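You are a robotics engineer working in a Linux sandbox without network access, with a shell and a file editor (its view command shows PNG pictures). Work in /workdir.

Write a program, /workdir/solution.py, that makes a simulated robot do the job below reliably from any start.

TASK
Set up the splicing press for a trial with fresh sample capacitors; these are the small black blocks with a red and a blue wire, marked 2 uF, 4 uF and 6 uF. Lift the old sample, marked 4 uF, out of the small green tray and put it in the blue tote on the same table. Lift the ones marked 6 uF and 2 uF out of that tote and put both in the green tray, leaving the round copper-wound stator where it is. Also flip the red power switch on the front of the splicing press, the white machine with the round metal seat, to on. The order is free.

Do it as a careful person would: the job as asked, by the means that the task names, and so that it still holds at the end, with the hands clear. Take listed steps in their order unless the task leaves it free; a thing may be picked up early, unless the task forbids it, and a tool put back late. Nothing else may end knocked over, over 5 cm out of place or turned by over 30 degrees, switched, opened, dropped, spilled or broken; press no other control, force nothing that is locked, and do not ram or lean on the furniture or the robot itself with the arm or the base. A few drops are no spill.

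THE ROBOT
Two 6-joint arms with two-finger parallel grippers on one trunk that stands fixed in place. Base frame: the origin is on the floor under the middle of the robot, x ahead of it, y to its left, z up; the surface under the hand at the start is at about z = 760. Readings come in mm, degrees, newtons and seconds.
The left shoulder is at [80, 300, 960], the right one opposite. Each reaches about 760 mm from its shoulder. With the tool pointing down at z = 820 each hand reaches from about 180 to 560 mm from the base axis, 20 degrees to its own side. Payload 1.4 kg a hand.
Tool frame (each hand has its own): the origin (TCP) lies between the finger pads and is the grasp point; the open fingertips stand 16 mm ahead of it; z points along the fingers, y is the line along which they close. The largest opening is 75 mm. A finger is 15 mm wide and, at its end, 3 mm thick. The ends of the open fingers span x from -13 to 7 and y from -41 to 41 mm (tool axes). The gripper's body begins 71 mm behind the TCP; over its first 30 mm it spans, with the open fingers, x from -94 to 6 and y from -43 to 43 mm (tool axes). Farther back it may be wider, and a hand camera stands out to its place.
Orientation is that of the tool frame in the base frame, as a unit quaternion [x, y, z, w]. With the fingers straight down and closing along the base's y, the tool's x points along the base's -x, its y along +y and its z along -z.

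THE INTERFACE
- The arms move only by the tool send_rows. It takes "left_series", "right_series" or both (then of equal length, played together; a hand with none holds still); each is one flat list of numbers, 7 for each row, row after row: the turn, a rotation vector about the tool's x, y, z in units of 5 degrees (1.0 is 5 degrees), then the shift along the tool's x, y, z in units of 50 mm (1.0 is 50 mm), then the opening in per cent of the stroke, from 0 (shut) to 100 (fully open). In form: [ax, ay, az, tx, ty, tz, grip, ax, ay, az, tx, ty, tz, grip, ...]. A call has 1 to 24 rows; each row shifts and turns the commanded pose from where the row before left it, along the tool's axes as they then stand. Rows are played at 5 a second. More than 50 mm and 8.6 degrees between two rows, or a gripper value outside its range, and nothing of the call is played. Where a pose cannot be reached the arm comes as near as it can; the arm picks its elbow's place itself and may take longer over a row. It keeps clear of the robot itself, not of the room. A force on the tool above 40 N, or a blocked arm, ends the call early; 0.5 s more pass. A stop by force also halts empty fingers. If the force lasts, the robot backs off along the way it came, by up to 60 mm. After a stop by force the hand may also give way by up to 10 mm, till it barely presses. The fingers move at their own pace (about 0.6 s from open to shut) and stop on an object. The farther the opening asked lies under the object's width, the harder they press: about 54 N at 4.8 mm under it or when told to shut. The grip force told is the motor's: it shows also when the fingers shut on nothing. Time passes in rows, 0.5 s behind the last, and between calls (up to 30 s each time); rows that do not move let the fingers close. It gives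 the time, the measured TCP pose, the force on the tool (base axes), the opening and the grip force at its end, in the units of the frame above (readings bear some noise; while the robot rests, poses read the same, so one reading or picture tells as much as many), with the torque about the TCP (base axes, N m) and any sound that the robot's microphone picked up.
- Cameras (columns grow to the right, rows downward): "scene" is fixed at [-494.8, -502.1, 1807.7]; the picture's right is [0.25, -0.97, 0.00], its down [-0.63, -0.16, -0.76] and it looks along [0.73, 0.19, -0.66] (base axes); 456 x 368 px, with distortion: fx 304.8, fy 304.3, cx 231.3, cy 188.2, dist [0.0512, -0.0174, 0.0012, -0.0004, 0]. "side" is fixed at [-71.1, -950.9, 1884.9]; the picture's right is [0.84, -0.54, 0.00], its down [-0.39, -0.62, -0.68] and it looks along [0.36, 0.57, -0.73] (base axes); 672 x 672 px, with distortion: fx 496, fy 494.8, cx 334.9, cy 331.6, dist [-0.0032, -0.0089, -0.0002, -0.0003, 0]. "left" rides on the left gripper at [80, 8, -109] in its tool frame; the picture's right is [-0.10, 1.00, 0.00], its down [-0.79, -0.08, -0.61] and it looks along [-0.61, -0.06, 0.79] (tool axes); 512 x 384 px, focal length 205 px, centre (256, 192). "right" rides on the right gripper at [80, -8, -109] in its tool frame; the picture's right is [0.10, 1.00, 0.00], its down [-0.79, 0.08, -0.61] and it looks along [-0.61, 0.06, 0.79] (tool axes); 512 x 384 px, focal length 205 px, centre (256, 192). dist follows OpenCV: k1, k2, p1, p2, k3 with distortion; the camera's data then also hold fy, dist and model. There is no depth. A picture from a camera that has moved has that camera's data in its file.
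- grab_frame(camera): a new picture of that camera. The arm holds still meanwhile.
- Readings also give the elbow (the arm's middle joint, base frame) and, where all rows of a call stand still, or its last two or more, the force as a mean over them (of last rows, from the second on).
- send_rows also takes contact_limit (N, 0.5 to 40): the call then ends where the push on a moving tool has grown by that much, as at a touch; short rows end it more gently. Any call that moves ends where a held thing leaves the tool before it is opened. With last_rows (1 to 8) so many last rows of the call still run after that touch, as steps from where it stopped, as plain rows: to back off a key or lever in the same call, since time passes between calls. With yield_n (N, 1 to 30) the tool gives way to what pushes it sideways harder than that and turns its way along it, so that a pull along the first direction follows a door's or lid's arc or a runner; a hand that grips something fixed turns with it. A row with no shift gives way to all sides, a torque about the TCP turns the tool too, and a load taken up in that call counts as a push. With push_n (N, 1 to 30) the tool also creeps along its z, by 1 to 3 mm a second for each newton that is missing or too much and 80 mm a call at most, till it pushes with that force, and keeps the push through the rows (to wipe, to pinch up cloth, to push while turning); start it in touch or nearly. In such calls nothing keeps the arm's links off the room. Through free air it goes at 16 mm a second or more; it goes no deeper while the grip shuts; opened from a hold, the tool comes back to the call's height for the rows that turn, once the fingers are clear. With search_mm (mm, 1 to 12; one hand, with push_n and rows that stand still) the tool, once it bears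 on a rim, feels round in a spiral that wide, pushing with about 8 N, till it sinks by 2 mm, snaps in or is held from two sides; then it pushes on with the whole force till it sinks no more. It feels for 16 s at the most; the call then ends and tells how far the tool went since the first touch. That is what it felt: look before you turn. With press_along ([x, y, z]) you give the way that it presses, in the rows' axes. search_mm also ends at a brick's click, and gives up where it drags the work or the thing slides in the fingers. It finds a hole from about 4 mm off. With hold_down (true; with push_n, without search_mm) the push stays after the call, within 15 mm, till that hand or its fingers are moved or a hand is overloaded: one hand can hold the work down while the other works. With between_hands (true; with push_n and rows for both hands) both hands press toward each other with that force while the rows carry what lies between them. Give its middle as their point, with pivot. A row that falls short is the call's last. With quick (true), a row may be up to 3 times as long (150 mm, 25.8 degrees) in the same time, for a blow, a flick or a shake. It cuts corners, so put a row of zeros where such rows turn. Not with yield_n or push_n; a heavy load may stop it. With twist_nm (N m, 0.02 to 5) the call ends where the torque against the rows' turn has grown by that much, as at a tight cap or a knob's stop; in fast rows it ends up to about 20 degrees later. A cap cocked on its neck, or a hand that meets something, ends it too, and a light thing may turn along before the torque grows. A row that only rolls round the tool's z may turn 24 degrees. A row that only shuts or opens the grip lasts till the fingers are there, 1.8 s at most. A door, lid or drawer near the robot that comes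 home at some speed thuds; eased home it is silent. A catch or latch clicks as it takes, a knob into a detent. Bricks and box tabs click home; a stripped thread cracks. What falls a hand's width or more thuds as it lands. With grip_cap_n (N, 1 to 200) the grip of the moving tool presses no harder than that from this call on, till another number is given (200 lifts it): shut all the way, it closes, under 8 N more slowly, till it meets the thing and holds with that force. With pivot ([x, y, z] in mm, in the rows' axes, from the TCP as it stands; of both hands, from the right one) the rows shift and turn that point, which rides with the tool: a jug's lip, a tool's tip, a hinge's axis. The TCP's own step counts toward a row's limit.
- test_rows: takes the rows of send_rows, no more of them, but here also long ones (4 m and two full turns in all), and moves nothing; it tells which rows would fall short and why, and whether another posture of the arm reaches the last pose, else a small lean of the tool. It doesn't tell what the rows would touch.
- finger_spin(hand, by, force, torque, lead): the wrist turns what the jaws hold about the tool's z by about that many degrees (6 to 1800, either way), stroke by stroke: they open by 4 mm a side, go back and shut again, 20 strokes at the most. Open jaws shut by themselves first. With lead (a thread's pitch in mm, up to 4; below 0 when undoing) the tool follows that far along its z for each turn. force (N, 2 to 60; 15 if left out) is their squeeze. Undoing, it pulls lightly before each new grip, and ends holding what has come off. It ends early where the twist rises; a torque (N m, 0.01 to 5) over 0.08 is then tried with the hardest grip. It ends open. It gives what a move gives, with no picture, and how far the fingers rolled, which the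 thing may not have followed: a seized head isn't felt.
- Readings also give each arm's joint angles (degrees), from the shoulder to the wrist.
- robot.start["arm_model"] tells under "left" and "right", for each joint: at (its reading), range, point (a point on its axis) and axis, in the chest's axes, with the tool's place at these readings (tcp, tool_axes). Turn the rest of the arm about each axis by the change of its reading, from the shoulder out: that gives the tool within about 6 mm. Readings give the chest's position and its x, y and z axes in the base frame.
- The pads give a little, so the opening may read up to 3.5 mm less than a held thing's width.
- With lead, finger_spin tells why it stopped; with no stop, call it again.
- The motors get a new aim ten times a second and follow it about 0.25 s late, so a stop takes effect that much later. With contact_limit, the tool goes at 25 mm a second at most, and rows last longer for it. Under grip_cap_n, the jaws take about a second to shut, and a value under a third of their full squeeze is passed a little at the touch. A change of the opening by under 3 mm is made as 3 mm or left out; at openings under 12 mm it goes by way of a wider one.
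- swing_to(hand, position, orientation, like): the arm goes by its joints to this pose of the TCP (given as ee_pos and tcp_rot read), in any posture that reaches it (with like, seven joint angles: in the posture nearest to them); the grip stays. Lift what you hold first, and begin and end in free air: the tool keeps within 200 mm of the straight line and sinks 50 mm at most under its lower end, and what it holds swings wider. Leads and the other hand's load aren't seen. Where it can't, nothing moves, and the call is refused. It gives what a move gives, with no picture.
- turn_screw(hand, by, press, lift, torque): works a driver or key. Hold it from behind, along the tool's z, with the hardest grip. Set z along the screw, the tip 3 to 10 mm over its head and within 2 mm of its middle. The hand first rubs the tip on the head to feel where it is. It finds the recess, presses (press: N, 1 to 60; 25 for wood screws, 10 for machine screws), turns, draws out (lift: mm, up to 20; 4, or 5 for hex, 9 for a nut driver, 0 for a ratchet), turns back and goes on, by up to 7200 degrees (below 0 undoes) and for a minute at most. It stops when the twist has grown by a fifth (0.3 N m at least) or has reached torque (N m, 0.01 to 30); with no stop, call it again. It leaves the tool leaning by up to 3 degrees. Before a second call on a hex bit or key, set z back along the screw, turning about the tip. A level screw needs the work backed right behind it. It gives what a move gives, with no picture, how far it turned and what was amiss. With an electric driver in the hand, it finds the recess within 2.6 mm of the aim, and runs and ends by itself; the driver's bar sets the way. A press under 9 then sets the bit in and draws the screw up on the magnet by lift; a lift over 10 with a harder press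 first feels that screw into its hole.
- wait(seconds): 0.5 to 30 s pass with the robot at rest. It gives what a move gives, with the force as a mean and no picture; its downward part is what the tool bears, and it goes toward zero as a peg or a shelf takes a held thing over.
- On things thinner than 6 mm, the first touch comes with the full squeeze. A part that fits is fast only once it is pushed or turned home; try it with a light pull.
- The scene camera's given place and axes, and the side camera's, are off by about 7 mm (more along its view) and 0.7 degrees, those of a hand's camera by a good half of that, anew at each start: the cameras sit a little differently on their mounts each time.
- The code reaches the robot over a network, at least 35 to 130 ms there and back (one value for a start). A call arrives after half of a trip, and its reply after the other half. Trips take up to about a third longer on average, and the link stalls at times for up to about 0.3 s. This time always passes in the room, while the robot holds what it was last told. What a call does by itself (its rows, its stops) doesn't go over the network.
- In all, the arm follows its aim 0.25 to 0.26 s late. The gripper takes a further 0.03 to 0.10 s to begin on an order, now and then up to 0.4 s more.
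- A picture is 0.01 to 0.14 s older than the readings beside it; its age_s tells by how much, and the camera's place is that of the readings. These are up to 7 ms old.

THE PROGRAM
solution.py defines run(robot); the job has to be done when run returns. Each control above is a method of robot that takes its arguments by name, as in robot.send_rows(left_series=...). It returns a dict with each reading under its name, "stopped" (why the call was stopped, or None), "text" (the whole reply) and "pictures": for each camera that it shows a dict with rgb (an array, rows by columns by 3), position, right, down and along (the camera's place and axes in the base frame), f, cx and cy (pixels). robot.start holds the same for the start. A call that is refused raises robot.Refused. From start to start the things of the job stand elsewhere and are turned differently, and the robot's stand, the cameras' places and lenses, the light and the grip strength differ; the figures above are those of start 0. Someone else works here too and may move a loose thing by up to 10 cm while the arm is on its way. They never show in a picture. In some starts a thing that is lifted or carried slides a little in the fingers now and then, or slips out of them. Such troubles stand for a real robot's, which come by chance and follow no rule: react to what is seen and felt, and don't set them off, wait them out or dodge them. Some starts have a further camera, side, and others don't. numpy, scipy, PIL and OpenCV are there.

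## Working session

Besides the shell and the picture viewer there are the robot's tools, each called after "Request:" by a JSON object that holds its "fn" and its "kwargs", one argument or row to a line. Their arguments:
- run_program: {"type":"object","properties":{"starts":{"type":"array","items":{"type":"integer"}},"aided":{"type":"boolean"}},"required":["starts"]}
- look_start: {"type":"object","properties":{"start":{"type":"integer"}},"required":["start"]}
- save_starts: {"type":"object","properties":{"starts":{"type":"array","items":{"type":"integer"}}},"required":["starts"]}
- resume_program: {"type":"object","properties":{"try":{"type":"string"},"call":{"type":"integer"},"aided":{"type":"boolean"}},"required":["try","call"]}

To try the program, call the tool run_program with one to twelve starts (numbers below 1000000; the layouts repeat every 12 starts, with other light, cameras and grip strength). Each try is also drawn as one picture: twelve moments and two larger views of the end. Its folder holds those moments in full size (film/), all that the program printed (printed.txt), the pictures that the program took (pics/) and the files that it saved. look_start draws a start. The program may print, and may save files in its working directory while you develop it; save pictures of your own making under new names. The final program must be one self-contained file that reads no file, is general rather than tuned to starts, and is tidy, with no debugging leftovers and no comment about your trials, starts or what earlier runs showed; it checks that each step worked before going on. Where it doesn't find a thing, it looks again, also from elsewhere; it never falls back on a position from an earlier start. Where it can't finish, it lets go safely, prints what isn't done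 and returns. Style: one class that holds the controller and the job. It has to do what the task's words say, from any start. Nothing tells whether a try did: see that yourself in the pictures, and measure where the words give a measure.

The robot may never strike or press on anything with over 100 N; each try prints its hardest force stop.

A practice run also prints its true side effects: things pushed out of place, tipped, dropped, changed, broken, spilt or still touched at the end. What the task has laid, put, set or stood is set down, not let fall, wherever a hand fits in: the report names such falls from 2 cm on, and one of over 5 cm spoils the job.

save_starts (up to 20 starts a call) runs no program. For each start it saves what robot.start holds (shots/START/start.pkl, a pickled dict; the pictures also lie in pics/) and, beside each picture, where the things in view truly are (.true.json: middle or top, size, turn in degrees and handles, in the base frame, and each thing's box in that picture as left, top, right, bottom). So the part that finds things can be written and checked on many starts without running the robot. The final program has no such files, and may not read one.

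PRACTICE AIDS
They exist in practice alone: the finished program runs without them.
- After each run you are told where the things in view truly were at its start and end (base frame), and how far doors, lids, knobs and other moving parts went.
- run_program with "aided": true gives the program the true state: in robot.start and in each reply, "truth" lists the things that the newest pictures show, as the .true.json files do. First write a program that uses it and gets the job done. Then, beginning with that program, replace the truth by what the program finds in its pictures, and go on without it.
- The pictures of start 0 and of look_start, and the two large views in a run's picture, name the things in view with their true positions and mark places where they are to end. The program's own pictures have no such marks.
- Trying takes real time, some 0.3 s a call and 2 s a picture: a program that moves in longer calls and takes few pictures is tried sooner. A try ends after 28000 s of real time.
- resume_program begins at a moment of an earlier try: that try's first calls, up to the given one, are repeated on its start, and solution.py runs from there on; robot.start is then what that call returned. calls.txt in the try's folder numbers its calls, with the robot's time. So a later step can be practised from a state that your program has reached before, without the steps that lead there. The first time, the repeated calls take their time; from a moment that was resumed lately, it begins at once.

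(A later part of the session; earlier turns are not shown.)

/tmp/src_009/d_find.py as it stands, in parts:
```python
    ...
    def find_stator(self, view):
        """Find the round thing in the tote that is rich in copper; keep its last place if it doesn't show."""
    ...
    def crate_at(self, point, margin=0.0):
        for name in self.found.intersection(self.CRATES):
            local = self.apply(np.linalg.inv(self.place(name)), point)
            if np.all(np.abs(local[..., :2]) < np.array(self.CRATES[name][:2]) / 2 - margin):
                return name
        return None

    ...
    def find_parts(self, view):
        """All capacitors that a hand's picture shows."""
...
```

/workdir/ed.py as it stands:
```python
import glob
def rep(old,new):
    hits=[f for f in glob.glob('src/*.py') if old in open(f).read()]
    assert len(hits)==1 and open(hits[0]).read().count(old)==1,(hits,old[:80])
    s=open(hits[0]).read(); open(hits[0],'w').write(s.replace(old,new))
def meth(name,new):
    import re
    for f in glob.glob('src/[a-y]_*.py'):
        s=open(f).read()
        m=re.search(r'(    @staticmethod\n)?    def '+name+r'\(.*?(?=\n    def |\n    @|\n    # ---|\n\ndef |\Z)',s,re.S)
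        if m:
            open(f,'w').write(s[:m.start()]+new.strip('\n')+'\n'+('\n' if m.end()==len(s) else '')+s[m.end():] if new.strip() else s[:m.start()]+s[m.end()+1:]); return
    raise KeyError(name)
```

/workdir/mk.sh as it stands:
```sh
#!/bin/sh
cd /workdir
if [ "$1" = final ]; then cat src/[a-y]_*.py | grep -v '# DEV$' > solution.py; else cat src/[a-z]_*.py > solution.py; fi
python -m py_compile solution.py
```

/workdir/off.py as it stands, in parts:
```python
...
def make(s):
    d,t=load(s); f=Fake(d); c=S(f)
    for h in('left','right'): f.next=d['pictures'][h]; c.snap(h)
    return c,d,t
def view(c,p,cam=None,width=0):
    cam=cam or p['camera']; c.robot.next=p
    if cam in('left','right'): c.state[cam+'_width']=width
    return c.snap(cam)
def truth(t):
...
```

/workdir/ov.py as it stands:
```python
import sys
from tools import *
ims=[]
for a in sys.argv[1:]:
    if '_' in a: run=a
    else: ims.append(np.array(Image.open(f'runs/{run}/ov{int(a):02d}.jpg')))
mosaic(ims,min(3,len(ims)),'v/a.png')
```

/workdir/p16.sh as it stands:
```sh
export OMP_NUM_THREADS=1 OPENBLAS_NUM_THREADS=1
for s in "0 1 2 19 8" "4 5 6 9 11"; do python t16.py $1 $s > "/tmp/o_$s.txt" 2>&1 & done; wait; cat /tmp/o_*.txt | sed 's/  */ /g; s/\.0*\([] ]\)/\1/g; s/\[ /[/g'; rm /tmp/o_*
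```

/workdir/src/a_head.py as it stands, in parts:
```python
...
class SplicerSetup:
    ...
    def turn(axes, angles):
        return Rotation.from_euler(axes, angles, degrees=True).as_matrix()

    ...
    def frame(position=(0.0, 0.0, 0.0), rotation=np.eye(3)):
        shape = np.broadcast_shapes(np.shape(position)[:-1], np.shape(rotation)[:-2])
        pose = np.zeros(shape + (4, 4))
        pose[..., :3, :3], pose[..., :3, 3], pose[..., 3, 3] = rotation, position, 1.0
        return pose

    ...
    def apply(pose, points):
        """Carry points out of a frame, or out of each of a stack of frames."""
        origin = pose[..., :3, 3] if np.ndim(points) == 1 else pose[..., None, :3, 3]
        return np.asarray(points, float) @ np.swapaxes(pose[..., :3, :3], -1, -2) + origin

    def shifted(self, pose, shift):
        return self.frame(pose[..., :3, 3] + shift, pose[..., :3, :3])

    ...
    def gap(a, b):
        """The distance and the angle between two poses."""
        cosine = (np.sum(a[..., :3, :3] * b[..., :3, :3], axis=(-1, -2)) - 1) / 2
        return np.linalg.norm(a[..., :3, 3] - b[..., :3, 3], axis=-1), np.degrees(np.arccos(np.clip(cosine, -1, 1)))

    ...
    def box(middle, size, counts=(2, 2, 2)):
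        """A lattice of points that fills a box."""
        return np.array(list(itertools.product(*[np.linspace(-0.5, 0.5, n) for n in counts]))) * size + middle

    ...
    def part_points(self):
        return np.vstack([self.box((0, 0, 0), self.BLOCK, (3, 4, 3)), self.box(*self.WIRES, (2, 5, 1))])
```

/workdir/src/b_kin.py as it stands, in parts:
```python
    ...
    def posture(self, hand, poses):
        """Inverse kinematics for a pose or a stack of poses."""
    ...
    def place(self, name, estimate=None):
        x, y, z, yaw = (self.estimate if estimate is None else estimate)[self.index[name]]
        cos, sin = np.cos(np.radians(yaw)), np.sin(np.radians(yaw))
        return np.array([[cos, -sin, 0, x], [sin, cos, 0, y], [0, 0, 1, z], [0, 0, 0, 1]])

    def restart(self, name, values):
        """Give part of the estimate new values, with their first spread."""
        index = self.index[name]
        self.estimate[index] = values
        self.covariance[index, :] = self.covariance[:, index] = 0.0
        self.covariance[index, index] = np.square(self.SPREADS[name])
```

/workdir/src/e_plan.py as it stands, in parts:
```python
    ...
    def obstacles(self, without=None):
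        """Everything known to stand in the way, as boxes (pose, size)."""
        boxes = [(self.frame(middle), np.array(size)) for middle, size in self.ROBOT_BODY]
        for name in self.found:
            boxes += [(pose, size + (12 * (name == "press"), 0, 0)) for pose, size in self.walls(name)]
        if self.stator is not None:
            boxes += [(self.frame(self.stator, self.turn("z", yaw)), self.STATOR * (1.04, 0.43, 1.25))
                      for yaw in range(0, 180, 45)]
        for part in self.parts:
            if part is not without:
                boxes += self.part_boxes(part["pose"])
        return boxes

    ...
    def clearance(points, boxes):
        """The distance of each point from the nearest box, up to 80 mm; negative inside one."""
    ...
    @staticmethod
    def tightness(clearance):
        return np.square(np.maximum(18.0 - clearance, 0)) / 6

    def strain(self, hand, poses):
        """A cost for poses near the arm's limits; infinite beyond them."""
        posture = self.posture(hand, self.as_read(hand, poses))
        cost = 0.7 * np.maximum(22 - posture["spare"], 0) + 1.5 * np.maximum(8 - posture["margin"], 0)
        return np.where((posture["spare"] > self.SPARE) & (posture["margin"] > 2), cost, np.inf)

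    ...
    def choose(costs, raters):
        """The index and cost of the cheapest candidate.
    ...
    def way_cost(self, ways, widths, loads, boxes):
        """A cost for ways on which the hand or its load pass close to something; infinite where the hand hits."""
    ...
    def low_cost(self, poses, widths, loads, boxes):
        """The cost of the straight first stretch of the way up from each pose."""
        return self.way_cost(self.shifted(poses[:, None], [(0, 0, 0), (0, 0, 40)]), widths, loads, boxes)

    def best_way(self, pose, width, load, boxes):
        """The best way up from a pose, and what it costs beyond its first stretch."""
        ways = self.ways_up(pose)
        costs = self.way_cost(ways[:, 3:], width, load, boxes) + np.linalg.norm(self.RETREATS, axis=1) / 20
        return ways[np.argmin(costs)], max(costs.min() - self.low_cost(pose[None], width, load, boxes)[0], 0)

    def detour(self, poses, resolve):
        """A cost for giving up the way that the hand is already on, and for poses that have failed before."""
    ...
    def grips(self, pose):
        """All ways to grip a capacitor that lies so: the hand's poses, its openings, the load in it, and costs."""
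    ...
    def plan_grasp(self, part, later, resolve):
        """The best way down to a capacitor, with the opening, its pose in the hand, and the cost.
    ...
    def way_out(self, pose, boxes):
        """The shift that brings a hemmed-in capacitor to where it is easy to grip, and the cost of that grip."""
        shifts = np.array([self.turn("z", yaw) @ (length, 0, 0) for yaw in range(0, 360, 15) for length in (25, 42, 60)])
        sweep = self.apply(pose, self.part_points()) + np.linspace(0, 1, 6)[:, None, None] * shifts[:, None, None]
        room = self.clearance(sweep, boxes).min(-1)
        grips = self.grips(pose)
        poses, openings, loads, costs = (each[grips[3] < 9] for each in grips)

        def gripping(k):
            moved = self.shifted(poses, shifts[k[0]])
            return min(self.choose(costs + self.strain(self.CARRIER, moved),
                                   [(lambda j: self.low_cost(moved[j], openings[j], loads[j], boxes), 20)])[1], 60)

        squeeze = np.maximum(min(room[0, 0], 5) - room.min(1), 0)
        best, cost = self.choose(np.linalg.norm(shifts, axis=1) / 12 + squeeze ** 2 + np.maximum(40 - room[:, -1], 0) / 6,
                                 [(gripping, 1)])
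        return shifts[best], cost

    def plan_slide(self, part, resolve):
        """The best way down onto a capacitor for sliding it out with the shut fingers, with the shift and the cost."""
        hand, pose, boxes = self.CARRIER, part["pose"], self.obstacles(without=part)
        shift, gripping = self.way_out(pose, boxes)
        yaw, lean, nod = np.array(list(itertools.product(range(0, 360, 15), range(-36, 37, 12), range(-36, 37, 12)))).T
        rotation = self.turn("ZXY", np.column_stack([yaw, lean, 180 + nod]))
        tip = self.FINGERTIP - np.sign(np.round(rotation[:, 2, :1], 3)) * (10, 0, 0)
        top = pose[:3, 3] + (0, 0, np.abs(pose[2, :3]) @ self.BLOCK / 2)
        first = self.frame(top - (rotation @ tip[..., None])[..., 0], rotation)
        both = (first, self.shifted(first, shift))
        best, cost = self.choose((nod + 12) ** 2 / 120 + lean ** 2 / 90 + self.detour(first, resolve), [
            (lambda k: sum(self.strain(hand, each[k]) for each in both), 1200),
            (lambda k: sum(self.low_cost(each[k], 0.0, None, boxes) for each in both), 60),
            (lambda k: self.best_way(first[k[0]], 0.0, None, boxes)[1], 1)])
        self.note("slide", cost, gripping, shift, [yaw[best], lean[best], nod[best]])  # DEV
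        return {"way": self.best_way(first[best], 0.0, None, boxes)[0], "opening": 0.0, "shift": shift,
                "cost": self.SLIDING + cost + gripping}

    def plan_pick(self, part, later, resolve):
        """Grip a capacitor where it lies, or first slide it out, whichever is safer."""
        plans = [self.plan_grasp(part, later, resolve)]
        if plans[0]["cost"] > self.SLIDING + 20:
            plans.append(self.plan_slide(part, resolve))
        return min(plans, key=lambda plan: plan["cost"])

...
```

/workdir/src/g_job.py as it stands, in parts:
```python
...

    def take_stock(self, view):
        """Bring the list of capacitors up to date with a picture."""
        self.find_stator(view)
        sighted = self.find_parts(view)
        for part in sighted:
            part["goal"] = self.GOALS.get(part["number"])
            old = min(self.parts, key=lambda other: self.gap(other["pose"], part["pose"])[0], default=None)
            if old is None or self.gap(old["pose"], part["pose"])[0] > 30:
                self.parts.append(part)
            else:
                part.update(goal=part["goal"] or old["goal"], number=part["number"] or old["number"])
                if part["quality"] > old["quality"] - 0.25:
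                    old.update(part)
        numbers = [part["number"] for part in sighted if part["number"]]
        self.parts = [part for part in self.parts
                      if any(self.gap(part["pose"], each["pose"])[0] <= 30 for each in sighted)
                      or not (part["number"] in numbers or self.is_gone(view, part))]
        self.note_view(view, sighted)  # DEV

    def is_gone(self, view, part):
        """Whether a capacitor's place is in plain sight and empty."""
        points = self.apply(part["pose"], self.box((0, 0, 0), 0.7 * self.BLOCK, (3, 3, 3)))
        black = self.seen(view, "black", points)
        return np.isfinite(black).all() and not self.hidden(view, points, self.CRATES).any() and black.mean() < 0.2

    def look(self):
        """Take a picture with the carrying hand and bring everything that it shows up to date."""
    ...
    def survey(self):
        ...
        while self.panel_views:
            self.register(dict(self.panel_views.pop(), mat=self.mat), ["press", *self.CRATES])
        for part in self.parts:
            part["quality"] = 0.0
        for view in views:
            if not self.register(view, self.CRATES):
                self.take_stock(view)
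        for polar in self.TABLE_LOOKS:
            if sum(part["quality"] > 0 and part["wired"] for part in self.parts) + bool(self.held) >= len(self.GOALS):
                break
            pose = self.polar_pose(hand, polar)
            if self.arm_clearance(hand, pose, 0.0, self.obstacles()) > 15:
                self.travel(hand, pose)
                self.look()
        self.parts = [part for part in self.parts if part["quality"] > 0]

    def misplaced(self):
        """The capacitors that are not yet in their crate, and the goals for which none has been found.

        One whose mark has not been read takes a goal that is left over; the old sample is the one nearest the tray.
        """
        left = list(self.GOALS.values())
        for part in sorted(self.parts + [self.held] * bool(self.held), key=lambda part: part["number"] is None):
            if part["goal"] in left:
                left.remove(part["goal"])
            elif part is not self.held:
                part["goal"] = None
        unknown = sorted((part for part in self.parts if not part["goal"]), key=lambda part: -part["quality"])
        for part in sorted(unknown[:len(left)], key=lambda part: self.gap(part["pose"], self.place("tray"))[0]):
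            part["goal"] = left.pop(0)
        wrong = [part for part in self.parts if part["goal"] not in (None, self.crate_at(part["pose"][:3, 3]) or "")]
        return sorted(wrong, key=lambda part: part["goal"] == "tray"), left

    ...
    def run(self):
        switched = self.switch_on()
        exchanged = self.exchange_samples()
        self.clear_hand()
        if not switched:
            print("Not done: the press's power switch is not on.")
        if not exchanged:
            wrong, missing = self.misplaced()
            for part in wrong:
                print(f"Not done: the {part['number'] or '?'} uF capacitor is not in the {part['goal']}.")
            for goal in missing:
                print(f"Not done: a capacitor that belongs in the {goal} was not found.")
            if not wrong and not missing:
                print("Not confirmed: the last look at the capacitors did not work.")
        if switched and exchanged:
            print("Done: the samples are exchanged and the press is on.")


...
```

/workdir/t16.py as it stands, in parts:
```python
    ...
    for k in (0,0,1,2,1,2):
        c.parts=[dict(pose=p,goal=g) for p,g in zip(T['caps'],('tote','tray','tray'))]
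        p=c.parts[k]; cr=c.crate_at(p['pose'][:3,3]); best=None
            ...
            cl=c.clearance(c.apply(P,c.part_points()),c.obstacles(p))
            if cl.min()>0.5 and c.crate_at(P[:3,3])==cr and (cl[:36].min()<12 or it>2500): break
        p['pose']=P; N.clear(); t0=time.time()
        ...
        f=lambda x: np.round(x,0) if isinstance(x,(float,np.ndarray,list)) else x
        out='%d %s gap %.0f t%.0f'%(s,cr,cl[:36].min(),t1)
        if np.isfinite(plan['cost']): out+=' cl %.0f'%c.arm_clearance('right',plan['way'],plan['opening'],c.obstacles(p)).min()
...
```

```bash
cd /workdir && cat > e.py <<'EOF'
from ed import *
meth("tightness",'''
    @staticmethod
    def tightness(clearance):
        return np.square(np.maximum(18.0 - clearance, 0)) / 6 + np.square(np.maximum(8.0 - clearance, 0))
''')
rep("each[grips[3] < 9]","each[grips[3] < 14]")
rep("""        return ways[np.argmin(costs)], max(costs.min() - self.low_cost(pose[None], width, load, boxes)[0], 0)""",
"""        return ways[np.argmin(costs)], max(costs.min() - min(self.low_cost(pose[None], width, load, boxes)[0], 1e3), 0)""")
meth("plan_slide",'''
    def plan_slide(self, part, resolve):
        """The best way down onto a capacitor for sliding it out with the shut fingers, with the shift and the cost."""
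        hand, pose, boxes = self.CARRIER, part["pose"], self.obstacles(without=part)
        shift, gripping = self.way_out(pose, boxes)
        spots = self.box((0, 0, 0), self.BLOCK - 20, (3, 3, 3)) @ pose[:3, :3].T
        spots = spots[spots[:, 2] > spots[:, 2].max() - 2] + (0, 0, 10)
        spot, yaw, lean, nod = np.array(list(itertools.product(
            range(len(spots)), range(0, 360, 15), range(-48, 49, 12), range(-36, 37, 12)))).T
        rotation = self.turn("ZXY", np.column_stack([yaw, lean, 180 + nod]))
        tip = self.FINGERTIP - np.sign(np.round(rotation[:, 2, :1], 3)) * (10, 0, 0)
        first = self.frame(pose[:3, 3] + spots[spot] - (rotation @ tip[..., None])[..., 0], rotation)
        both = np.stack([first, self.shifted(first, shift)], 1)
        costs = (nod + 12) ** 2 / 120 + lean ** 2 / 90 + np.square(spots[spot, :2]).sum(1) / 18
        best, cost = self.choose(costs + self.detour(first, resolve), [
            (lambda k: self.strain(hand, both[k]).max(1), 2000),
            (lambda k: self.way_cost(both[k], 0.0, None, boxes), 100),
            (lambda k: self.best_way(first[k[0]], 0.0, None, boxes)[1], 1)])
        self.note("slide", cost, gripping, shift, [yaw[best], lean[best], nod[best], *(spots[spot[best]] @ pose[:3, :2])])  # DEV
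        return {"way": self.best_way(first[best], 0.0, None, boxes)[0], "opening": 0.0, "shift": shift,
                "cost": self.SLIDING + cost + 0.6 * gripping}
''')
rep("self.SLIDING + 20","self.SLIDING + 15")
EOF
python e.py; sed -i "s/out='%d %s gap %.0f t%.0f'%(s,cr,cl\[:36\].min(),t1)/out='%d %s %s r%.0f gap %.0f t%.0f'%(s,cr,P[:2,3].round(),np.hypot(P[0,3]-60,P[1,3]+300),cl[:36].min(),t1)/" t16.py; time sh p16.sh 1 > /tmp/p16.txt; grep -c slide /tmp/p16.txt; grep "NONE\|AGAIN\|cl -\|cl [0-8] \|rror" /tmp/p16.txt
```

```text
42
1 tray [645 -470] r609 gap 2 t0 cl 16 AGAIN grasp 132 0 [180 20 21 0 -9 20] slide 16 60 [-58 16 0] [315 0 -36 -0 14] -> grasp 31 0 [180 0 7 14 -9 30] slide 1 35 [-18 18 0] [315 0 -24 0 0]
2 tray [491 -466] r462 gap 2 t3 cl 7 grasp 40 0 [0 0 -7 0 9 30] slide 11 48 [-18 18 0] [0 0 -12 -0 -14]
19 tote [518 -737] r633 gap 1 t0 cl 13 AGAIN slide 29 56 [-42 42 0] [210 24 0 9 14] -> grasp 29 5 [180 -10 14 0 -9 30] slide 7 6 [-58 16 0] [210 12 0 9 -0]
8 tray [621 -378] r567 gap 3 t1 cl 11 AGAIN grasp 171 0 [180 0 21 14 -9 12] slide 12 60 [-41 11 0] [315 12 -24 0 0] -> grasp 28 0 [180 0 0 14 -9 20] slide 1 22 [-22 12 0] [330 0 -24 0 0]
8 tray [602 -338] r543 gap 1 t1 cl 10 AGAIN slide 23 26 [-36 -21 0] [300 12 -12 0 14] -> grasp 25 0 [180 0 0 14 -9 30] slide 1 22 [-18 18 0] [315 0 -24 0 0]
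4 tote [480 -676] r564 gap 3 t1 cl 8 slide 47 38 [-60 0 0] [300 36 -24 9 14] -> grasp 4 0 [180 0 7 0 0 30]
6 tray [433 -338] r375 gap 3 t3 cl 6 grasp 43 0 [0 0 -7 0 9 30] slide 10 52 [-18 18 0] [45 0 -12 0 0]
real	0m49.478s
user	1m22.041s
sys	0m0.276s
```

```bash
cd /workdir && cat > t17.py <<'EOF'
from off import *
S.note=lambda s,*a: print(*a)
c,d,t=make(2); T=truth(t)
for n in('tote','tray','press'): c.restart(n,T[n]); c.found.add(n)
print(T['tray'],T['tote'],T['press'],T['caps'][0][:3,3],T['caps'][0][:2,1])
P=T['caps'][0].copy(); P[:2,3]=(491,-466); print(c.apply(np.linalg.inv(c.place('tray')),P[:3,3]))
p=dict(pose=P,goal='tote'); c.parts=[p]; boxes=c.obstacles(p)
for sh in ((0,0),(-18,18),(-10,23),(-20,40),(-30,45)):
    p['pose']=c.shifted(P,(*sh,0)); print(sh,c.clearance(c.apply(p['pose'],c.part_points()),boxes).min()); c.plan_grasp(p,{},0)
EOF
python t17.py
```

```text
[ 532. -433.  760.  135.] [ 332. -629.  760.  148.] [ 674.  -87. 1245. -135.] [ 542.4 -428.6  777. ] [-0.7 -0.7]
[ 5.7 52.3 17. ]
(0, 0) 1.6873965
grasp 31.598466877602753 0.0 [ 0. 10.  0.  0.  9. 30.] [-7.7 42.8]
(-18, 18) 4.3258743
grasp 29.22898655335537 0.0 [ 0. 10.  7.  0.  9. 30.] [-18.6   4.2]
(-10, 23) -1.1335084
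grasp 39.355550554159585 0.0 [ 0.  0.  0.  0.  9. 30.] [0. 0.]
(-20, 40) 3.1837535
grasp 39.99340120712687 0.0 [ 0.  0. 14.  0.  9. 20.] [-18.4   4.8]
(-30, 45) 0.28070354
grasp 103.14384662911641 0.0 [ 0.  0. 14.  0.  0. 12.] [-3.5  0.9]
```

```bash
cd /workdir && cat > e.py <<'EOF'
from ed import *
rep("self.box((0, 0, 0), self.BLOCK, (3, 4, 3)), self.box(*self.WIRES, (2, 5, 1))","self.box((0, 0, 0), self.BLOCK, (5, 6, 2)), self.box(*self.WIRES, (2, 7, 1))")
rep("""        squeeze = np.maximum(min(room[0, 0], 5) - room.min(1), 0)
        best, cost = self.choose(np.linalg.norm(shifts, axis=1) / 12 + squeeze ** 2 + np.maximum(40 - room[:, -1], 0) / 6,
                                 [(gripping, 1)])
""","""        squeeze = np.maximum(min(room[0, 0], 5) - room.min(1), 0)
        astray = np.array([self.crate_at(points, 3) != self.crate_at(pose[:3, 3]) for points in sweep[:, -1]])
        best, cost = self.choose(np.linalg.norm(shifts, axis=1) / 12 + np.maximum(40 - room[:, -1], 0) / 6
                                 + 2 * squeeze ** 2 + 100 * astray, [(gripping, 1)])
""")
rep("""            return min(self.choose(costs + self.strain(self.CARRIER, moved),
                                   [(lambda j: self.low_cost(moved[j], openings[j], loads[j], boxes), 20)])[1], 60)
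""","""            cost = self.choose(costs + self.strain(self.CARRIER, moved),
                               [(lambda j: self.low_cost(moved[j], openings[j], loads[j], boxes), 20)])[1]
            return min(cost, self.posture(self.CARRIER, moved[0])["polar"][1] / 7)
""")
# phantom handling
meth("take_stock",'''
    def take_stock(self, view):
        """Bring the list of capacitors up to date with a picture.

        One outside the crates counts as real only once its mark has shown, or two viewpoints agree on its place.
        """
        self.find_stator(view)
        sighted = self.find_parts(view)
        for part in sighted:
            part.update(goal=self.GOALS.get(part["number"]), eye=view["pose"],
                        real=part["marked"] or bool(self.crate_at(part["pose"][:3, 3])))
            old = min(self.parts, key=lambda other: self.gap(other["pose"], part["pose"])[0], default=None)
            if old is None or self.gap(old["pose"], part["pose"])[0] > 30:
                self.parts.append(part)
                continue
            old["real"] |= self.gap(old["pose"], part["pose"])[0] < min(self.gap(old["eye"], part["eye"])[0] / 4, 12)
            for key in ("goal", "number", "real"):
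                old[key] = part[key] = part[key] or old[key]
            if part["quality"] > old["quality"] - 0.25:
                old.update(part)
        numbers = [part["number"] for part in sighted if part["number"]]
        self.parts = [part for part in self.parts
                      if any(self.gap(part["pose"], each["pose"])[0] <= 30 for each in sighted)
                      or not (part["number"] in numbers or self.is_gone(view, part))]
        self.note_view(view, sighted)  # DEV
''')
rep("""            if sum(part["quality"] > 0 and part["wired"] for part in self.parts) + bool(self.held) >= len(self.GOALS):
""","""            count = sum(part["quality"] > 0 and part["real"] and part["wired"] for part in self.parts)
            if count + bool(self.held) >= len(self.GOALS):
""")
rep("""        unknown = sorted((part for part in self.parts if not part["goal"]), key=lambda part: -part["quality"])
""","""        unknown = sorted((part for part in self.parts if part["real"] and not part["goal"]),
                         key=lambda part: -part["quality"])
""")
rep("""            if part is not without:
""","""            if part is not without and part["real"]:
""")
rep("""print(f"Not done: the {part['number'] or '?'} uF capacitor is not in the {part['goal']}.")""",
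"""name = f"the {part['number']} uF" if part["number"] else "a"
                print(f"Not done: {name} capacitor is not in the {part['goal']}.")""")
EOF
python e.py; sed -i "s/dict(pose=p,goal=g)/dict(pose=p,goal=g,real=True)/; s/cl\[:36\]/cl[:60]/g; s/c.crate_at(P\[:3,3\])==cr/c.crate_at(c.apply(P,c.part_points()),4)==cr/" t16.py; time sh p16.sh 2 > /tmp/p16.txt; grep -c "\->" /tmp/p16.txt; grep "NONE\|AGAIN\|cl -\|cl [0-9] \|rror" /tmp/p16.txt; ./mk.sh
```

```text
49
1 tote [384 -632] r463 gap 1 t1 cl 21 AGAIN grasp 104 27 [0 -10 14 0 9 12] slide 0 4 [-36 21 0] [210 0 -12 0 0] -> grasp 25 2 [180 -10 -7 -14 9 30] slide 0 2 [-6 24 0] [0 0 -12 0 0]
2 tray [602 -457] r564 gap 7 t0 cl 3 slide 6 26 [-36 21 0] [255 12 -12 9 -0] -> grasp 18 0 [0 -10 -7 0 -9 30]
19 tray [663 -343] r605 gap 12 t0 cl 10 AGAIN slide 11 84 [-42 42 0] [285 24 -12 9 -0] -> slide 6 78 [-36 21 0] [285 24 -12 0 0]
8 tray [603 -392] r550 gap 12 t0 cl 18 AGAIN grasp 78 0 [180 -10 21 14 0 12] slide 1 23 [-36 21 0] [330 0 -24 0 0] -> grasp 27 0 [180 -10 7 14 0 30] slide 1 23 [-12 22 0] [300 0 -24 0 0]
11 tote [559 -736] r663 gap 6 t0 cl 25 AGAIN slide 16 91 [-42 42 0] [45 -36 -24 0 0] -> grasp 40 0 [0 -10 -21 0 0 30] slide 5 16 [-52 30 0] [300 0 -36 0 0]
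11 tote [538 -752] r658 gap 7 t0 cl 28 AGAIN slide 14 89 [-42 42 0] [45 -36 -12 0 0] -> grasp 33 0 [180 0 21 0 0 30] slide 5 8 [-42 42 0] [300 0 -36 0 0]
real	0m53.483s
user	1m21.228s
sys	0m0.291s
```

Request:
{"fn": "run_program", "kwargs": {
  "starts": [101,102,107,109]
}}

```text
start 101: the program ran to its end; ended at 185 s after 130 calls; force stops 0; side effects: none; picture: runs/011_start101/film.png
truly, at the start (base frame, mm): box capacitor middle [492.0, -434.0, 777.0], turned 135.0 degrees; blue tote top [244.0, -668.0, 764.0], turned -41.0 degrees; box capacitor middle [268.0, -721.0, 777.0], turned -46.0 degrees; green pass tray top [500.0, -420.0, 764.0], turned 135.0 degrees; box capacitor middle [146.0, -616.0, 777.0], turned -44.0 degrees; splicing press power switch middle [628.0, -111.0, 1238.0], turned to -0.0 degrees (shut 0.0, open 50.0); tote middle [244.0, -668.0, 815.0], turned -41.0 degrees; unspliced stator middle [368.0, -708.0, 792.0], turned -41.0 degrees; green pass tray middle [500.0, -420.0, 785.0], turned 135.0 degrees
truly, at the end (base frame, mm): box capacitor middle [243.0, -633.0, 777.0], turned 139.0 degrees; blue tote top [244.0, -668.0, 764.0], turned -41.0 degrees; box capacitor middle [517.0, -444.0, 777.0], turned -41.0 degrees; green pass tray top [499.0, -420.0, 764.0], turned 135.0 degrees; box capacitor middle [476.0, -401.0, 777.0], turned 134.0 degrees; splicing press power switch middle [628.0, -111.0, 1252.0], turned to 50.0 degrees (shut 0.0, open 50.0); tote middle [244.0, -668.0, 815.0], turned -41.0 degrees; unspliced stator middle [368.0, -708.0, 792.0], turned -41.0 degrees
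truly, parts that move: splicing press power switch turns from 0 (shut) to 50 (open) degrees: -0 at the start, -0 to 50 on the way, 50 at the end; splice button slides from 0 (shut) to 4 (open) mm: -0 at the start, -0 to -0 on the way, -0 at the end; zero button slides from 0 (shut) to 4 (open) mm: -0 at the start, -0 to -0 on the way, -0 at the end; crimping ram slides from 0 (shut) to 45 (open) mm: -0 at the start, -0 to -0 on the way, -0 at the end; stroke button slides from 0 (shut) to 4 (open) mm: -0 at the start, -0 to -0 on the way, -0 at the end; terminal press power switch turns from 0 (shut) to 50 (open) degrees: -0 at the start, -0 to -0 on the way, -0 at the end
Done: the samples are exchanged and the press is on.

start 102: the program ran to its end; ended at 148 s after 114 calls; force stops 0; side effects: none; picture: runs/011_start102/film.png
truly, at the start (base frame, mm): box capacitor middle [466.0, -319.0, 777.0], turned 135.0 degrees; blue tote top [375.0, -649.0, 764.0], turned 39.0 degrees; box capacitor middle [431.0, -634.0, 777.0], turned 33.0 degrees; green pass tray top [474.0, -304.0, 764.0], turned 135.0 degrees; box capacitor middle [306.0, -736.0, 777.0], turned 36.0 degrees; splicing press power switch middle [663.0, -5.0, 1238.0], turned to -0.0 degrees (shut 0.0, open 50.0); green pass tray middle [474.0, -304.0, 785.0], turned 135.0 degrees; unspliced stator middle [436.0, -534.0, 792.0], turned 39.0 degrees; crimping ram middle [674.0, -151.0, 1001.0], slid to -0.0 (shut 0.0, open 45.0); tote middle [375.0, -649.0, 815.0], turned 39.0 degrees; zero button middle [573.0, -107.0, 1245.0], slid to -0.0 (shut 0.0, open 4.0)
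truly, at the end (base frame, mm): box capacitor middle [357.0, -663.0, 777.0], turned 39.0 degrees; blue tote top [375.0, -649.0, 764.0], turned 39.0 degrees; box capacitor middle [440.0, -273.0, 777.0], turned 135.0 degrees; green pass tray top [473.0, -304.0, 764.0], turned 135.0 degrees; box capacitor middle [491.0, -323.0, 777.0], turned 135.0 degrees; splicing press power switch middle [663.0, -5.0, 1252.0], turned to 50.0 degrees (shut 0.0, open 50.0); tote middle [375.0, -649.0, 815.0], turned 39.0 degrees; unspliced stator middle [436.0, -534.0, 792.0], turned 39.0 degrees
truly, parts that move: splicing press power switch turns from 0 (shut) to 50 (open) degrees: -0 at the start, -0 to 50 on the way, 50 at the end; crimping ram slides from 0 (shut) to 45 (open) mm: -0 at the start, -0 to -0 on the way, -0 at the end; zero button slides from 0 (shut) to 4 (open) mm: -0 at the start, -0 to -0 on the way, -0 at the end; splice button slides from 0 (shut) to 4 (open) mm: -0 at the start, -0 to -0 on the way, -0 at the end; stroke button slides from 0 (shut) to 4 (open) mm: -0 at the start, -0 to -0 on the way, -0 at the end; terminal press power switch turns from 0 (shut) to 50 (open) degrees: -0 at the start, -0 to -0 on the way, -0 at the end
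Done: the samples are exchanged and the press is on.

start 107: the program ran to its end; ended at 206 s after 155 calls; force stops 0; side effects: none; picture: runs/011_start107/film.png
truly, at the start (base frame, mm): box capacitor middle [570.0, -422.0, 777.0], turned 135.0 degrees; blue tote top [408.0, -648.0, 764.0], turned 135.0 degrees; box capacitor middle [388.0, -594.0, 777.0], turned 129.0 degrees; green pass tray top [577.0, -408.0, 764.0], turned 135.0 degrees; box capacitor middle [502.0, -708.0, 777.0], turned 132.0 degrees; splicing press power switch middle [663.0, -5.0, 1238.0], turned to -0.0 degrees (shut 0.0, open 50.0); unspliced stator middle [288.0, -599.0, 792.0], turned 135.0 degrees; tote middle [408.0, -648.0, 815.0], turned 135.0 degrees
truly, at the end (base frame, mm): box capacitor middle [434.0, -664.0, 777.0], turned -45.0 degrees; blue tote top [408.0, -648.0, 764.0], turned 135.0 degrees; box capacitor middle [561.0, -387.0, 777.0], turned 130.0 degrees; green pass tray top [577.0, -409.0, 764.0], turned 135.0 degrees; box capacitor middle [598.0, -439.0, 777.0], turned 106.0 degrees; splicing press power switch middle [663.0, -5.0, 1252.0], turned to 50.0 degrees (shut 0.0, open 50.0); unspliced stator middle [288.0, -599.0, 792.0], turned 135.0 degrees; tote middle [408.0, -648.0, 815.0], turned 135.0 degrees
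truly, parts that move: splicing press power switch turns from 0 (shut) to 50 (open) degrees: -0 at the start, -0 to 50 on the way, 50 at the end; zero button slides from 0 (shut) to 4 (open) mm: -0 at the start, -0 to -0 on the way, -0 at the end; splice button slides from 0 (shut) to 4 (open) mm: -0 at the start, -0 to -0 on the way, -0 at the end; crimping ram slides from 0 (shut) to 45 (open) mm: -0 at the start, -0 to -0 on the way, -0 at the end; stroke button slides from 0 (shut) to 4 (open) mm: -0 at the start, -0 to -0 on the way, -0 at the end; terminal press power switch turns from 0 (shut) to 50 (open) degrees: -0 at the start, -0 to -0 on the way, -0 at the end
Looking again: stopped in row 9 (right hand): the held thing left the tool; the commanded pose is now the measured one.
Looking again: stopped in row 5 (right hand): the held thing left the tool; the commanded pose is now the measured one.
Done: the samples are exchanged and the press is on.

start 109: the program ran to its end; ended at 198 s after 141 calls; force stops 0; side effects: none; picture: runs/011_start109/film.png
truly, at the start (base frame, mm): box capacitor middle [564.0, -487.0, 777.0], turned 135.0 degrees; blue tote top [338.0, -602.0, 764.0], turned -40.0 degrees; box capacitor middle [363.0, -655.0, 777.0], turned -46.0 degrees; green pass tray top [571.0, -473.0, 764.0], turned 135.0 degrees; box capacitor middle [239.0, -551.0, 777.0], turned -43.0 degrees; splicing press power switch middle [663.0, -76.0, 1238.0], turned to -0.0 degrees (shut 0.0, open 50.0); green pass tray middle [571.0, -473.0, 785.0], turned 135.0 degrees; crimping ram middle [674.0, -222.0, 1001.0], slid to -0.0 (shut 0.0, open 45.0); tote middle [338.0, -602.0, 815.0], turned -40.0 degrees; unspliced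 stator middle [462.0, -641.0, 792.0], turned -40.0 degrees; zero button middle [573.0, -177.0, 1245.0], slid to -0.0 (shut 0.0, open 4.0)
truly, at the end (base frame, mm): box capacitor middle [349.0, -551.0, 777.0], turned -45.0 degrees; blue tote top [338.0, -602.0, 764.0], turned -40.0 degrees; box capacitor middle [588.0, -499.0, 777.0], turned 147.0 degrees; green pass tray top [571.0, -473.0, 764.0], turned 135.0 degrees; box capacitor middle [546.0, -434.0, 777.0], turned -30.0 degrees; splicing press power switch middle [663.0, -76.0, 1252.0], turned to 50.0 degrees (shut 0.0, open 50.0); tote middle [338.0, -602.0, 815.0], turned -40.0 degrees; unspliced stator middle [462.0, -641.0, 792.0], turned -40.0 degrees
truly, parts that move: splicing press power switch turns from 0 (shut) to 50 (open) degrees: -0 at the start, -0 to 50 on the way, 50 at the end; crimping ram slides from 0 (shut) to 45 (open) mm: -0 at the start, -0 to -0 on the way, -0 at the end; zero button slides from 0 (shut) to 4 (open) mm: -0 at the start, -0 to -0 on the way, -0 at the end; splice button slides from 0 (shut) to 4 (open) mm: -0 at the start, -0 to -0 on the way, -0 at the end; stroke button slides from 0 (shut) to 4 (open) mm: -0 at the start, -0 to -0 on the way, -0 at the end; terminal press power switch turns from 0 (shut) to 50 (open) degrees: -0 at the start, -0 to -0 on the way, -0 at the end
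Done: the samples are exchanged and the press is on.
```

```bash
cd /workdir && for s in 101 102 109 107; do echo == $s; grep -h "grasp\|slid\|pressed\|gripped\|call\|place" runs/011_start$s/log.txt | cut -c1-130 | awk '!(($2=="place"||$2=="grasp") && $2==p){print} {p=$2}'; done
```

```text
== 101
      call 12 ['heard: click']
 33.0 grasp 14.3 0.0 [ 0. -20.  0.  0.  0. 30.] [-11.6 -38.3]
 38.1 slide 9.5 15.5 [24.1 -6.5 0. ] [ 45.  0. -24.  0.  0.]
 44.4 grasp 16.6 0.0 [ 0. -20.  0.  0.  0. 30.] [-11.6 -38.3]
 49.7 gripped 37.0 52.5
 53.1 place 1.0 [ 28. -26.7] 90 0 [0. 0.]
 69.8 grasp 8.7 0.0 [ 0. -20.  0.  0. -9. 30.] [0. 0.]
 77.2 slide 14.7 18.3 [-60.  0.  0.] [270. -12. -36.  0.  0.]
 82.0 grasp 132.5 0.0 [ 0. -30. 21. 14.  9. 12.] [0. 0.]
 82.0 slide 7.7 17.9 [-36.4 21.  0. ] [270. -12. -36.  0. -0.]
 88.5 grasp 30.5 0.0 [ 0. -20.  0.  0.  0. 30.] [0. 0.]
 88.5 slide 12.2 7.3 [-21. -36.4  0. ] [270. -12. -36. -0.  0.]
 93.5   pressed [ 2.2 -6.8 0.6] [0.4 1.2 5.7]
 95.3   slid [-4.5 8.5 -0. ] [-16.5 -44.9  1.1] [-1.2 6.5 3.5]
 96.3   slid [-4.5 7.7 -0. ] [-16.5 -44.1  1.2] [ 3.7 -3.7 2.8]
100.8 grasp 2.7 0.0 [180.  0.  0.  0.  0. 30.] [-4.8 10.6]
116.0 gripped 37.2 52.5
119.1 place 15.3 [-30.  0.] 270 6 [0. 0.]
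137.4 grasp 6.4 0.0 [ 0. -20.  0.  0.  0. 30.] [0. 0.]
153.1 gripped 37.2 52.6
156.3 place 11.4 [45. -0.] 90 0 [-52.4 -29.6]
cpu 18 calls 130
== 102
      call 13 ['heard: click']
 34.0 grasp 14.9 0.0 [ 0. -20.  0.  0.  0. 30.] [0. 0.]
 49.4 gripped 37.3 50.6
 52.6 place 9.0 [-28. -0.] 75 0 [0. 0.]
 71.8 grasp 11.0 0.0 [ 0. -20.  0.  0.  0. 20.] [-1.7 2.9]
 84.5 gripped 37.0 50.7
 87.6 place 27.6 [-30.  0.] 90 12 [0. 0.]
105.4 grasp 18.6 0.0 [ 0. -20.  0.  0.  0. 30.] [-5.5 4.8]
120.2 gripped 37.3 51.3
123.3 place 11.4 [45. -0.] 90 0 [0. 0.]
cpu 10 calls 114
== 109
      call 13 ['heard: click']
 34.5 grasp 30.2 0.0 [180. -10. 14. 14.  0. 30.] [-29.4 -32.9]
 34.5 slide 1.2 21.2 [-6.5 24.1 0. ] [330.  0. -24.  0.  0.]
 41.4 grasp 36.5 0.0 [180. -10. 14.  0. -9. 30.] [-34.9 -31. ]
 41.4 slide 3.9 14.3 [-6.5 24.1 0. ] [330.  0. -24. -0. -0.]
 46.1 grasp 38.6 0.0 [180.  0.  7.  0.  9. 30.] [-49.2 -24.7]
 46.1 slide 2.0 11.4 [-6.5 24.1 0. ] [330.  0. -24. -0. -0.]
 50.2   pressed [ 1.5 -0.2 -1.9] [-0.3 -0.1 1.4]
 51.6   slid [-5.6 6.7 0. ] [-0.8 17.5 -5. ] [ 5.2 -2.7 2.1]
 52.7   slid [-2.3 0.4 0. ] [-4.2 23.8 -4.7] [ 8.3 -2.3 1.4]
 56.0 grasp 9.9 0.0 [180.  0.  7.  0.  0. 30.] [-34.1 -30.7]
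 72.2 gripped 37.2 58.7
 75.6 place 1.5 [ 28. -53.3] 270 0 [0. 0.]
 95.6 grasp 25.5 3.3 [ 0. -30.  7.  0.  0. 30.] [0. 0.]
 95.6 slide 1.2 6.8 [-36.4 -21.  0. ] [45. 0. 0. 0. -0.]
 98.7 grasp 31.7 11.8 [ 0. -20.  7.  0.  0. 30.] [0. 0.]
 98.7 slide 1.7 7.1 [-40.6 -10.9  0. ] [45. 0. 0. -0. 0.]
103.0 grasp 40.4 9.2 [ 0. -30.  7.  0.  9. 30.] [0. 0.]
103.0 slide 2.3 7.1 [-40.6 -10.9  0. ] [45. 0. 0. -0. 0.]
108.7   pressed [ 0.2 -0.6 -1.6] [-2.2 1.6 5.1]
110.5   slid [-12.2  7.4  0. ] [-28.4 -18.3 -0.4] [ 7.2 -5.3 4.5]
111.5   slid [-4.4 6.  0. ] [-36.2 -16.8 -0.6] [ 6.1 -5.  3.8]
116.0 grasp 5.4 1.3 [180. -10.  0.  0. -9. 30.] [0. 0.]
128.1 gripped 37.2 58.6
131.3 place 43.5 [-30. -0.] 105 12 [-49.6 -24.9]
153.2 grasp 10.4 0.0 [ 0. -20.  0.  0. -9. 30.] [0. 0.]
166.5 gripped 37.2 58.6
169.7 place 18.2 [45. -9.] 285 0 [-30.5  8.8]
cpu 17 calls 141
== 107
      call 12 ['heard: click']
 32.3 grasp 18.9 0.0 [ 0. -20. -7.  0.  0. 30.] [-10.9  2.3]
 46.9 gripped 38.8 54.5
 50.1 place 4.3 [-28.  0.] 270 6 [-13.1 12.9]
 73.4 grasp 5.7 0.0 [ 0. -20.  0.  0.  0. 30.] [0. 0.]
 90.2 gripped 37.2 55.0
 93.3 place 28.0 [30. 0.] 90 12 [0. 0.]
110.4 grasp 43.8 0.0 [ 0. -20. -21.  0.  0. 30.] [-20.2 17.6]
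110.4 slide 9.8 51.5 [ 0. 60. 0.] [330. 12. -36.  0.  0.]
113.9 grasp 45.1 0.0 [ 0. -20. -21.  0.  0. 30.] [-18.9 16.6]
113.9 slide 14.7 52.8 [ 0. 60. 0.] [315. 12. -36. -0.  0.]
119.0 grasp 42.5 0.0 [ 0. -20. -21.  0.  0. 30.] [-19.  16.8]
119.0 slide 22.4 51.6 [ 0. 60. 0.] [315. 12. -36. -0.  0.]
124.1 gripped 39.0 54.2
      call 95 ['stopped in row 9 (right hand): the held thing left the tool; the commanded pose is now the measured one']
135.4 grasp 47.7 0.0 [ 0. -30. -21.  0. -9. 30.] [-12.2 11.7]
135.4 slide 11.2 74.1 [ 0. 60. 0.] [210. 24. 12.  0. -0.]
141.0 grasp 53.0 0.0 [ 0. -30. -21.  0. -9. 30.] [-6.9 6.5]
141.0 slide 19.2 63.9 [ 0. 60. 0.] [210. 24. 12. -0.  0.]
145.9 grasp 52.1 0.0 [ 0. -30. -21.  0. -9. 30.] [-7.9 7.4]
145.9 slide 27.2 49.5 [ 0. 60. 0.] [315. 24. -36.  0.  0.]
151.2 gripped 40.0 54.3
      call 114 ['stopped in row 5 (right hand): the held thing left the tool; the commanded pose is now the measured one']
162.2 grasp 52.4 0.0 [ 0. -30. -21.  0.  0. 30.] [-20.5 19.4]
162.2 slide 6.4 87.5 [-25.  0.  0.] [300. 12. -36.  0. -0.]
167.8 grasp 50.8 0.0 [ 0. -30. -21.  0. -9. 30.] [-12.6 12. ]
167.8 slide 19.2 72.1 [ 0. 60. 0.] [210. 24. 12. -0.  0.]
172.8 grasp 50.0 0.0 [ 0. -30. -21.  0. -9. 30.] [-14.  13.5]
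172.8 slide 24.6 69.3 [-15.5 58.  0. ] [315. 12. -36. -0.  0.]
178.1 gripped 39.0 54.6
181.4 place 4.5 [-30.  9.] 60 0 [-5.8 1.7]
cpu 16 calls 155
```

```bash
cd /workdir && cat t11.py; python t11.py 011_start107 92 95; python t11.py 011_start107 111 114; python t11.py 011_start107 130 142; grep "view" runs/011_start107/log.txt | sed -n 19,36p | cut -c1-100; cat t15.py
```

```text
from off import *
import sys
run=sys.argv[1]; a,b=map(int,sys.argv[2:4]); h=sys.argv[4] if len(sys.argv)>4 else 'right'
st,calls=pickle.load(open(f'runs/{run}/rec.pkl','rb'))
c=S(Fake(st))
for i,(n,kw,o) in enumerate(calls):
    if a<=i+1<=b and n=='send_rows':
        c.state.update(o); r=np.array(list(kw.values())[0]).reshape(-1,7)
        print(i+1,len(r),np.array(o[h+'_ee_pos']),np.array(o[h+'_joint angles'])[[0,1,3,4,5,6]],np.array(o[h+'_force']),np.round(o[h+'_ft_torque'],1),o[h+'_width'],c.read_pose(h)[:3,:3]@r[:,3:6].sum(0)*50)
92 5 [ 520.5 -697.1  804.1] [-41.5  66.3  45.6  43.8  72.7 -83.8] [ 1.1 -1.4  1.4] [ 0.   0.1 -0.1] 68.0 [  0.3  -0.7 -40.8]
93 2 [ 518.6 -696.4  796.3] [-41.6  67.4  44.8  44.6  72.4 -84.3] [-2.5  2.7  1. ] [-0.  0.  0.] 68.0 [-2.2  1.  -7.5]
94 1 [ 521.6 -697.7  800.3] [-41.6  67.6  43.8  44.9  72.2 -84.7] [-3.5  3.2  2. ] [ 0.  0. -0.] 39.0 [0. 0. 0.]
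95 13 [ 515.6 -690.7  865. ] [-41.4  65.3  33.1  59.4  72.4 -84.3] [-2.8  1.5 -0.3] [ 0.  0. -0.] 0.0 [-14.7  15.4 143.7]
111 5 [ 521.1 -703.4  802.1] [-43.3  63.7  53.   33.4  68.3 -71.8] [-0.1 -0.5  0.8] [ 0.   0.1 -0. ] 68.2 [ -0.1  -0.7 -40.7]
112 2 [ 520.1 -701.2  796.4] [-43.3  63.8  54.   32.7  68.2 -71.8] [-2.3  2.2  0.9] [-0.  0. -0.] 68.2 [-1.3  2.7 -4.9]
113 1 [ 522.8 -701.2  798.3] [-43.2  63.7  54.1  32.1  67.6 -71.8] [ 4.4 -5.4  2.7] [0.1 0.1 0. ] 40.0 [0. 0. 0.]
114 12 [ 519.9 -697.7  831.8] [-43.2  62.6  47.5  41.8  67.7 -71.7] [-0.3  0.  -0.7] [-0.  0. -0.] 0.0 [ -4.    3.2 140.6]
130 5 [ 522.9 -709.1  807.5] [-44.   65.8  47.6  37.7  66.7 -74.9] [ 0.4 -0.2  1.4] [ 0.   0.1 -0. ] 68.0 [ -0.1  -1.  -40.8]
131 2 [ 519.5 -708.   796.9] [-44.1  66.1  49.3  36.3  66.5 -75.3] [-4.   6.1  0.8] [-0. -0.  0.] 68.0 [-2.1  1.3 -9.3]
132 1 [ 521.7 -710.1  800.2] [-44.2  66.2  48.4  36.6  66.2 -75.4] [-0.5  1.5  1.5] [ 0.   0.1 -0. ] 39.0 [ 0.  0. -0.]
133 13 [ 506.8 -690.6  920.1] [-43.9  58.4  35.3  59.5  66.3 -75.2] [-3.   3.2 -1.6] [-0.1 -0.1  0. ] 39.0 [ -8.6  11.5 145.4]
134 13 [ 596.7 -434.8  929.9] [-16.6  54.9  37.2  62.   74.5 -28.1] [-15.3   4.2  -5. ] [-0.  -0.1  0. ] 36.8 [112.4 242.8  20.8]
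136 1 [ 594.6 -434.6  929. ] [-16.7  55.8  35.5  63.7  74.5 -28.6] [-11.    4.6  -3.3] [-0. -0. -0.] 36.8 [-3.2  0.7  0.6]
137 8 [ 602.3 -436.4  842.8] [-16.6  56.3  54.4  43.7  74.4 -28.6] [-0.5 -0.4  0.5] [ 0.   0.1 -0. ] 36.8 [  5.6  -2.1 -93.9]
138 2 [ 602.9 -435.6  837.4] [-16.5  56.8  54.8  43.   74.4 -28.7] [ 5.4 -2.2  1.3] [-0.   0.1 -0. ] 36.8 [ 0.4  0.9 -5.7]
140 1 [ 602.7 -435.3  836.2] [-16.5  56.8  55.1  42.7  74.2 -28.7] [ 4.3 -1.7  0.3] [ 0.   0.  -0.1] 36.8 [0.2 0.7 4.5]
141 4 [ 602.4 -435.8  811. ] [-16.6  57.6  59.4  37.1  74.2 -28.7] [-5.4  1.1  1. ] [-0.   0.  -0.1] 36.8 [ -0.   -0.3 -30.3]
142 2 [ 600.7 -434.2  802.7] [-16.5  58.5  59.4  37.   74.2 -28.7] [-2.4  1.2 -0.1] [ 0.   0.1 -0. ] 36.8 [ 0.7  1.6 -5.6]
113.9 view 86 right [ 503. -673.8 932.4] {'tote': [40, 45], 'tray': [17, 17]} #19
119.0 view 90 right [ 517.9 -694.9 832.1] {'tote': [25, 25], 'tray': [0, 0]} #20
135.4 view 103 right [ 267.4 -464.6 1058.3] {'tote': [36, 39], 'tray': [26, 26]} #21
135.4 view 103 right [ 173.4 -538.9 1056.7] {'tote': [38, 42], 'tray': [10, 10]} #22
135.4 view 103 right [ 318.6 -354.5 1059.5] {'tote': [31, 32], 'tray': [14, 15]} #23
141.0 view 105 right [ 506.5 -693.6 926.6] {'tote': [45, 45], 'tray': [20, 20]} #24
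145.9 view 109 right [ 519.1 -702.3 829.6] {'tote': [31, 31], 'tray': [0, 0]} #25
162.2 view 122 right [ 267.4 -458. 1060.8] {'tote': [35, 38], 'tray': [26, 26]} #26
162.2 view 122 right [ 175.1 -533.7 1062. ] {'tote': [38, 41], 'tray': [11, 11]} #27
162.2 view 122 right [ 316.7 -353.8 1061.4] {'tote': [32, 32], 'tray': [15, 15]} #28
167.8 view 124 right [ 509.8 -686.1 935.3] {'tote': [45, 45], 'tray': [21, 21]} #29
172.8 view 128 right [ 521.1 -706.1 829.5] {'tote': [31, 31], 'tray': [0, 0]} #30
184.6 view 135 right [ 600.6 -438.5 927. ] {'tote': [0, 0], 'tray': [38, 38]} #31
189.4 view 139 right [ 606.1 -439.7 835.9] {'tote': [0, 0], 'tray': [36, 41]} #32
199.0 view 148 right [ 600.2 -435.4 918.4] {'tote': [0, 0], 'tray': [45, 47]} #33
205.6 view 155 right [ 263.5 -456.8 1061.1] {'tote': [36, 39], 'tray': [26, 26]} #34
205.6 view 155 right [ 316.5 -352. 1059.7] {'tote': [31, 32], 'tray': [14, 14]} #35
205.6 view 155 right [ 168.2 -530.6 1060.6] {'tote': [36, 39], 'tray': [11, 11]} #36
from off import *
import sys
ims=[]
for run in sys.argv[1:]:
    k=0
    for n,cam,who,c in snaps(run):
        if who!='look' or not c.held: continue
        v=c.snap(cam)
        if v['tool'][2,3]>880 or k>=4: continue
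        k+=1
        v['blind'][:]=False
        a=draw(c,v,(),[dict(pose=v['tool']@c.held['load'])])[100:260,176:336]
        a=cv2.resize(a,(260,260),interpolation=cv2.INTER_CUBIC); cv2.putText(a,run[9:]+':%d'%n,(3,15),0,.5,(255,255,0)); ims.append(a)
mosaic(ims,6,'v/a.png')
```

```bash
cd /workdir && python ov.py 011_start107 19 20 25 30 31 32
```

```text
(no output)
```

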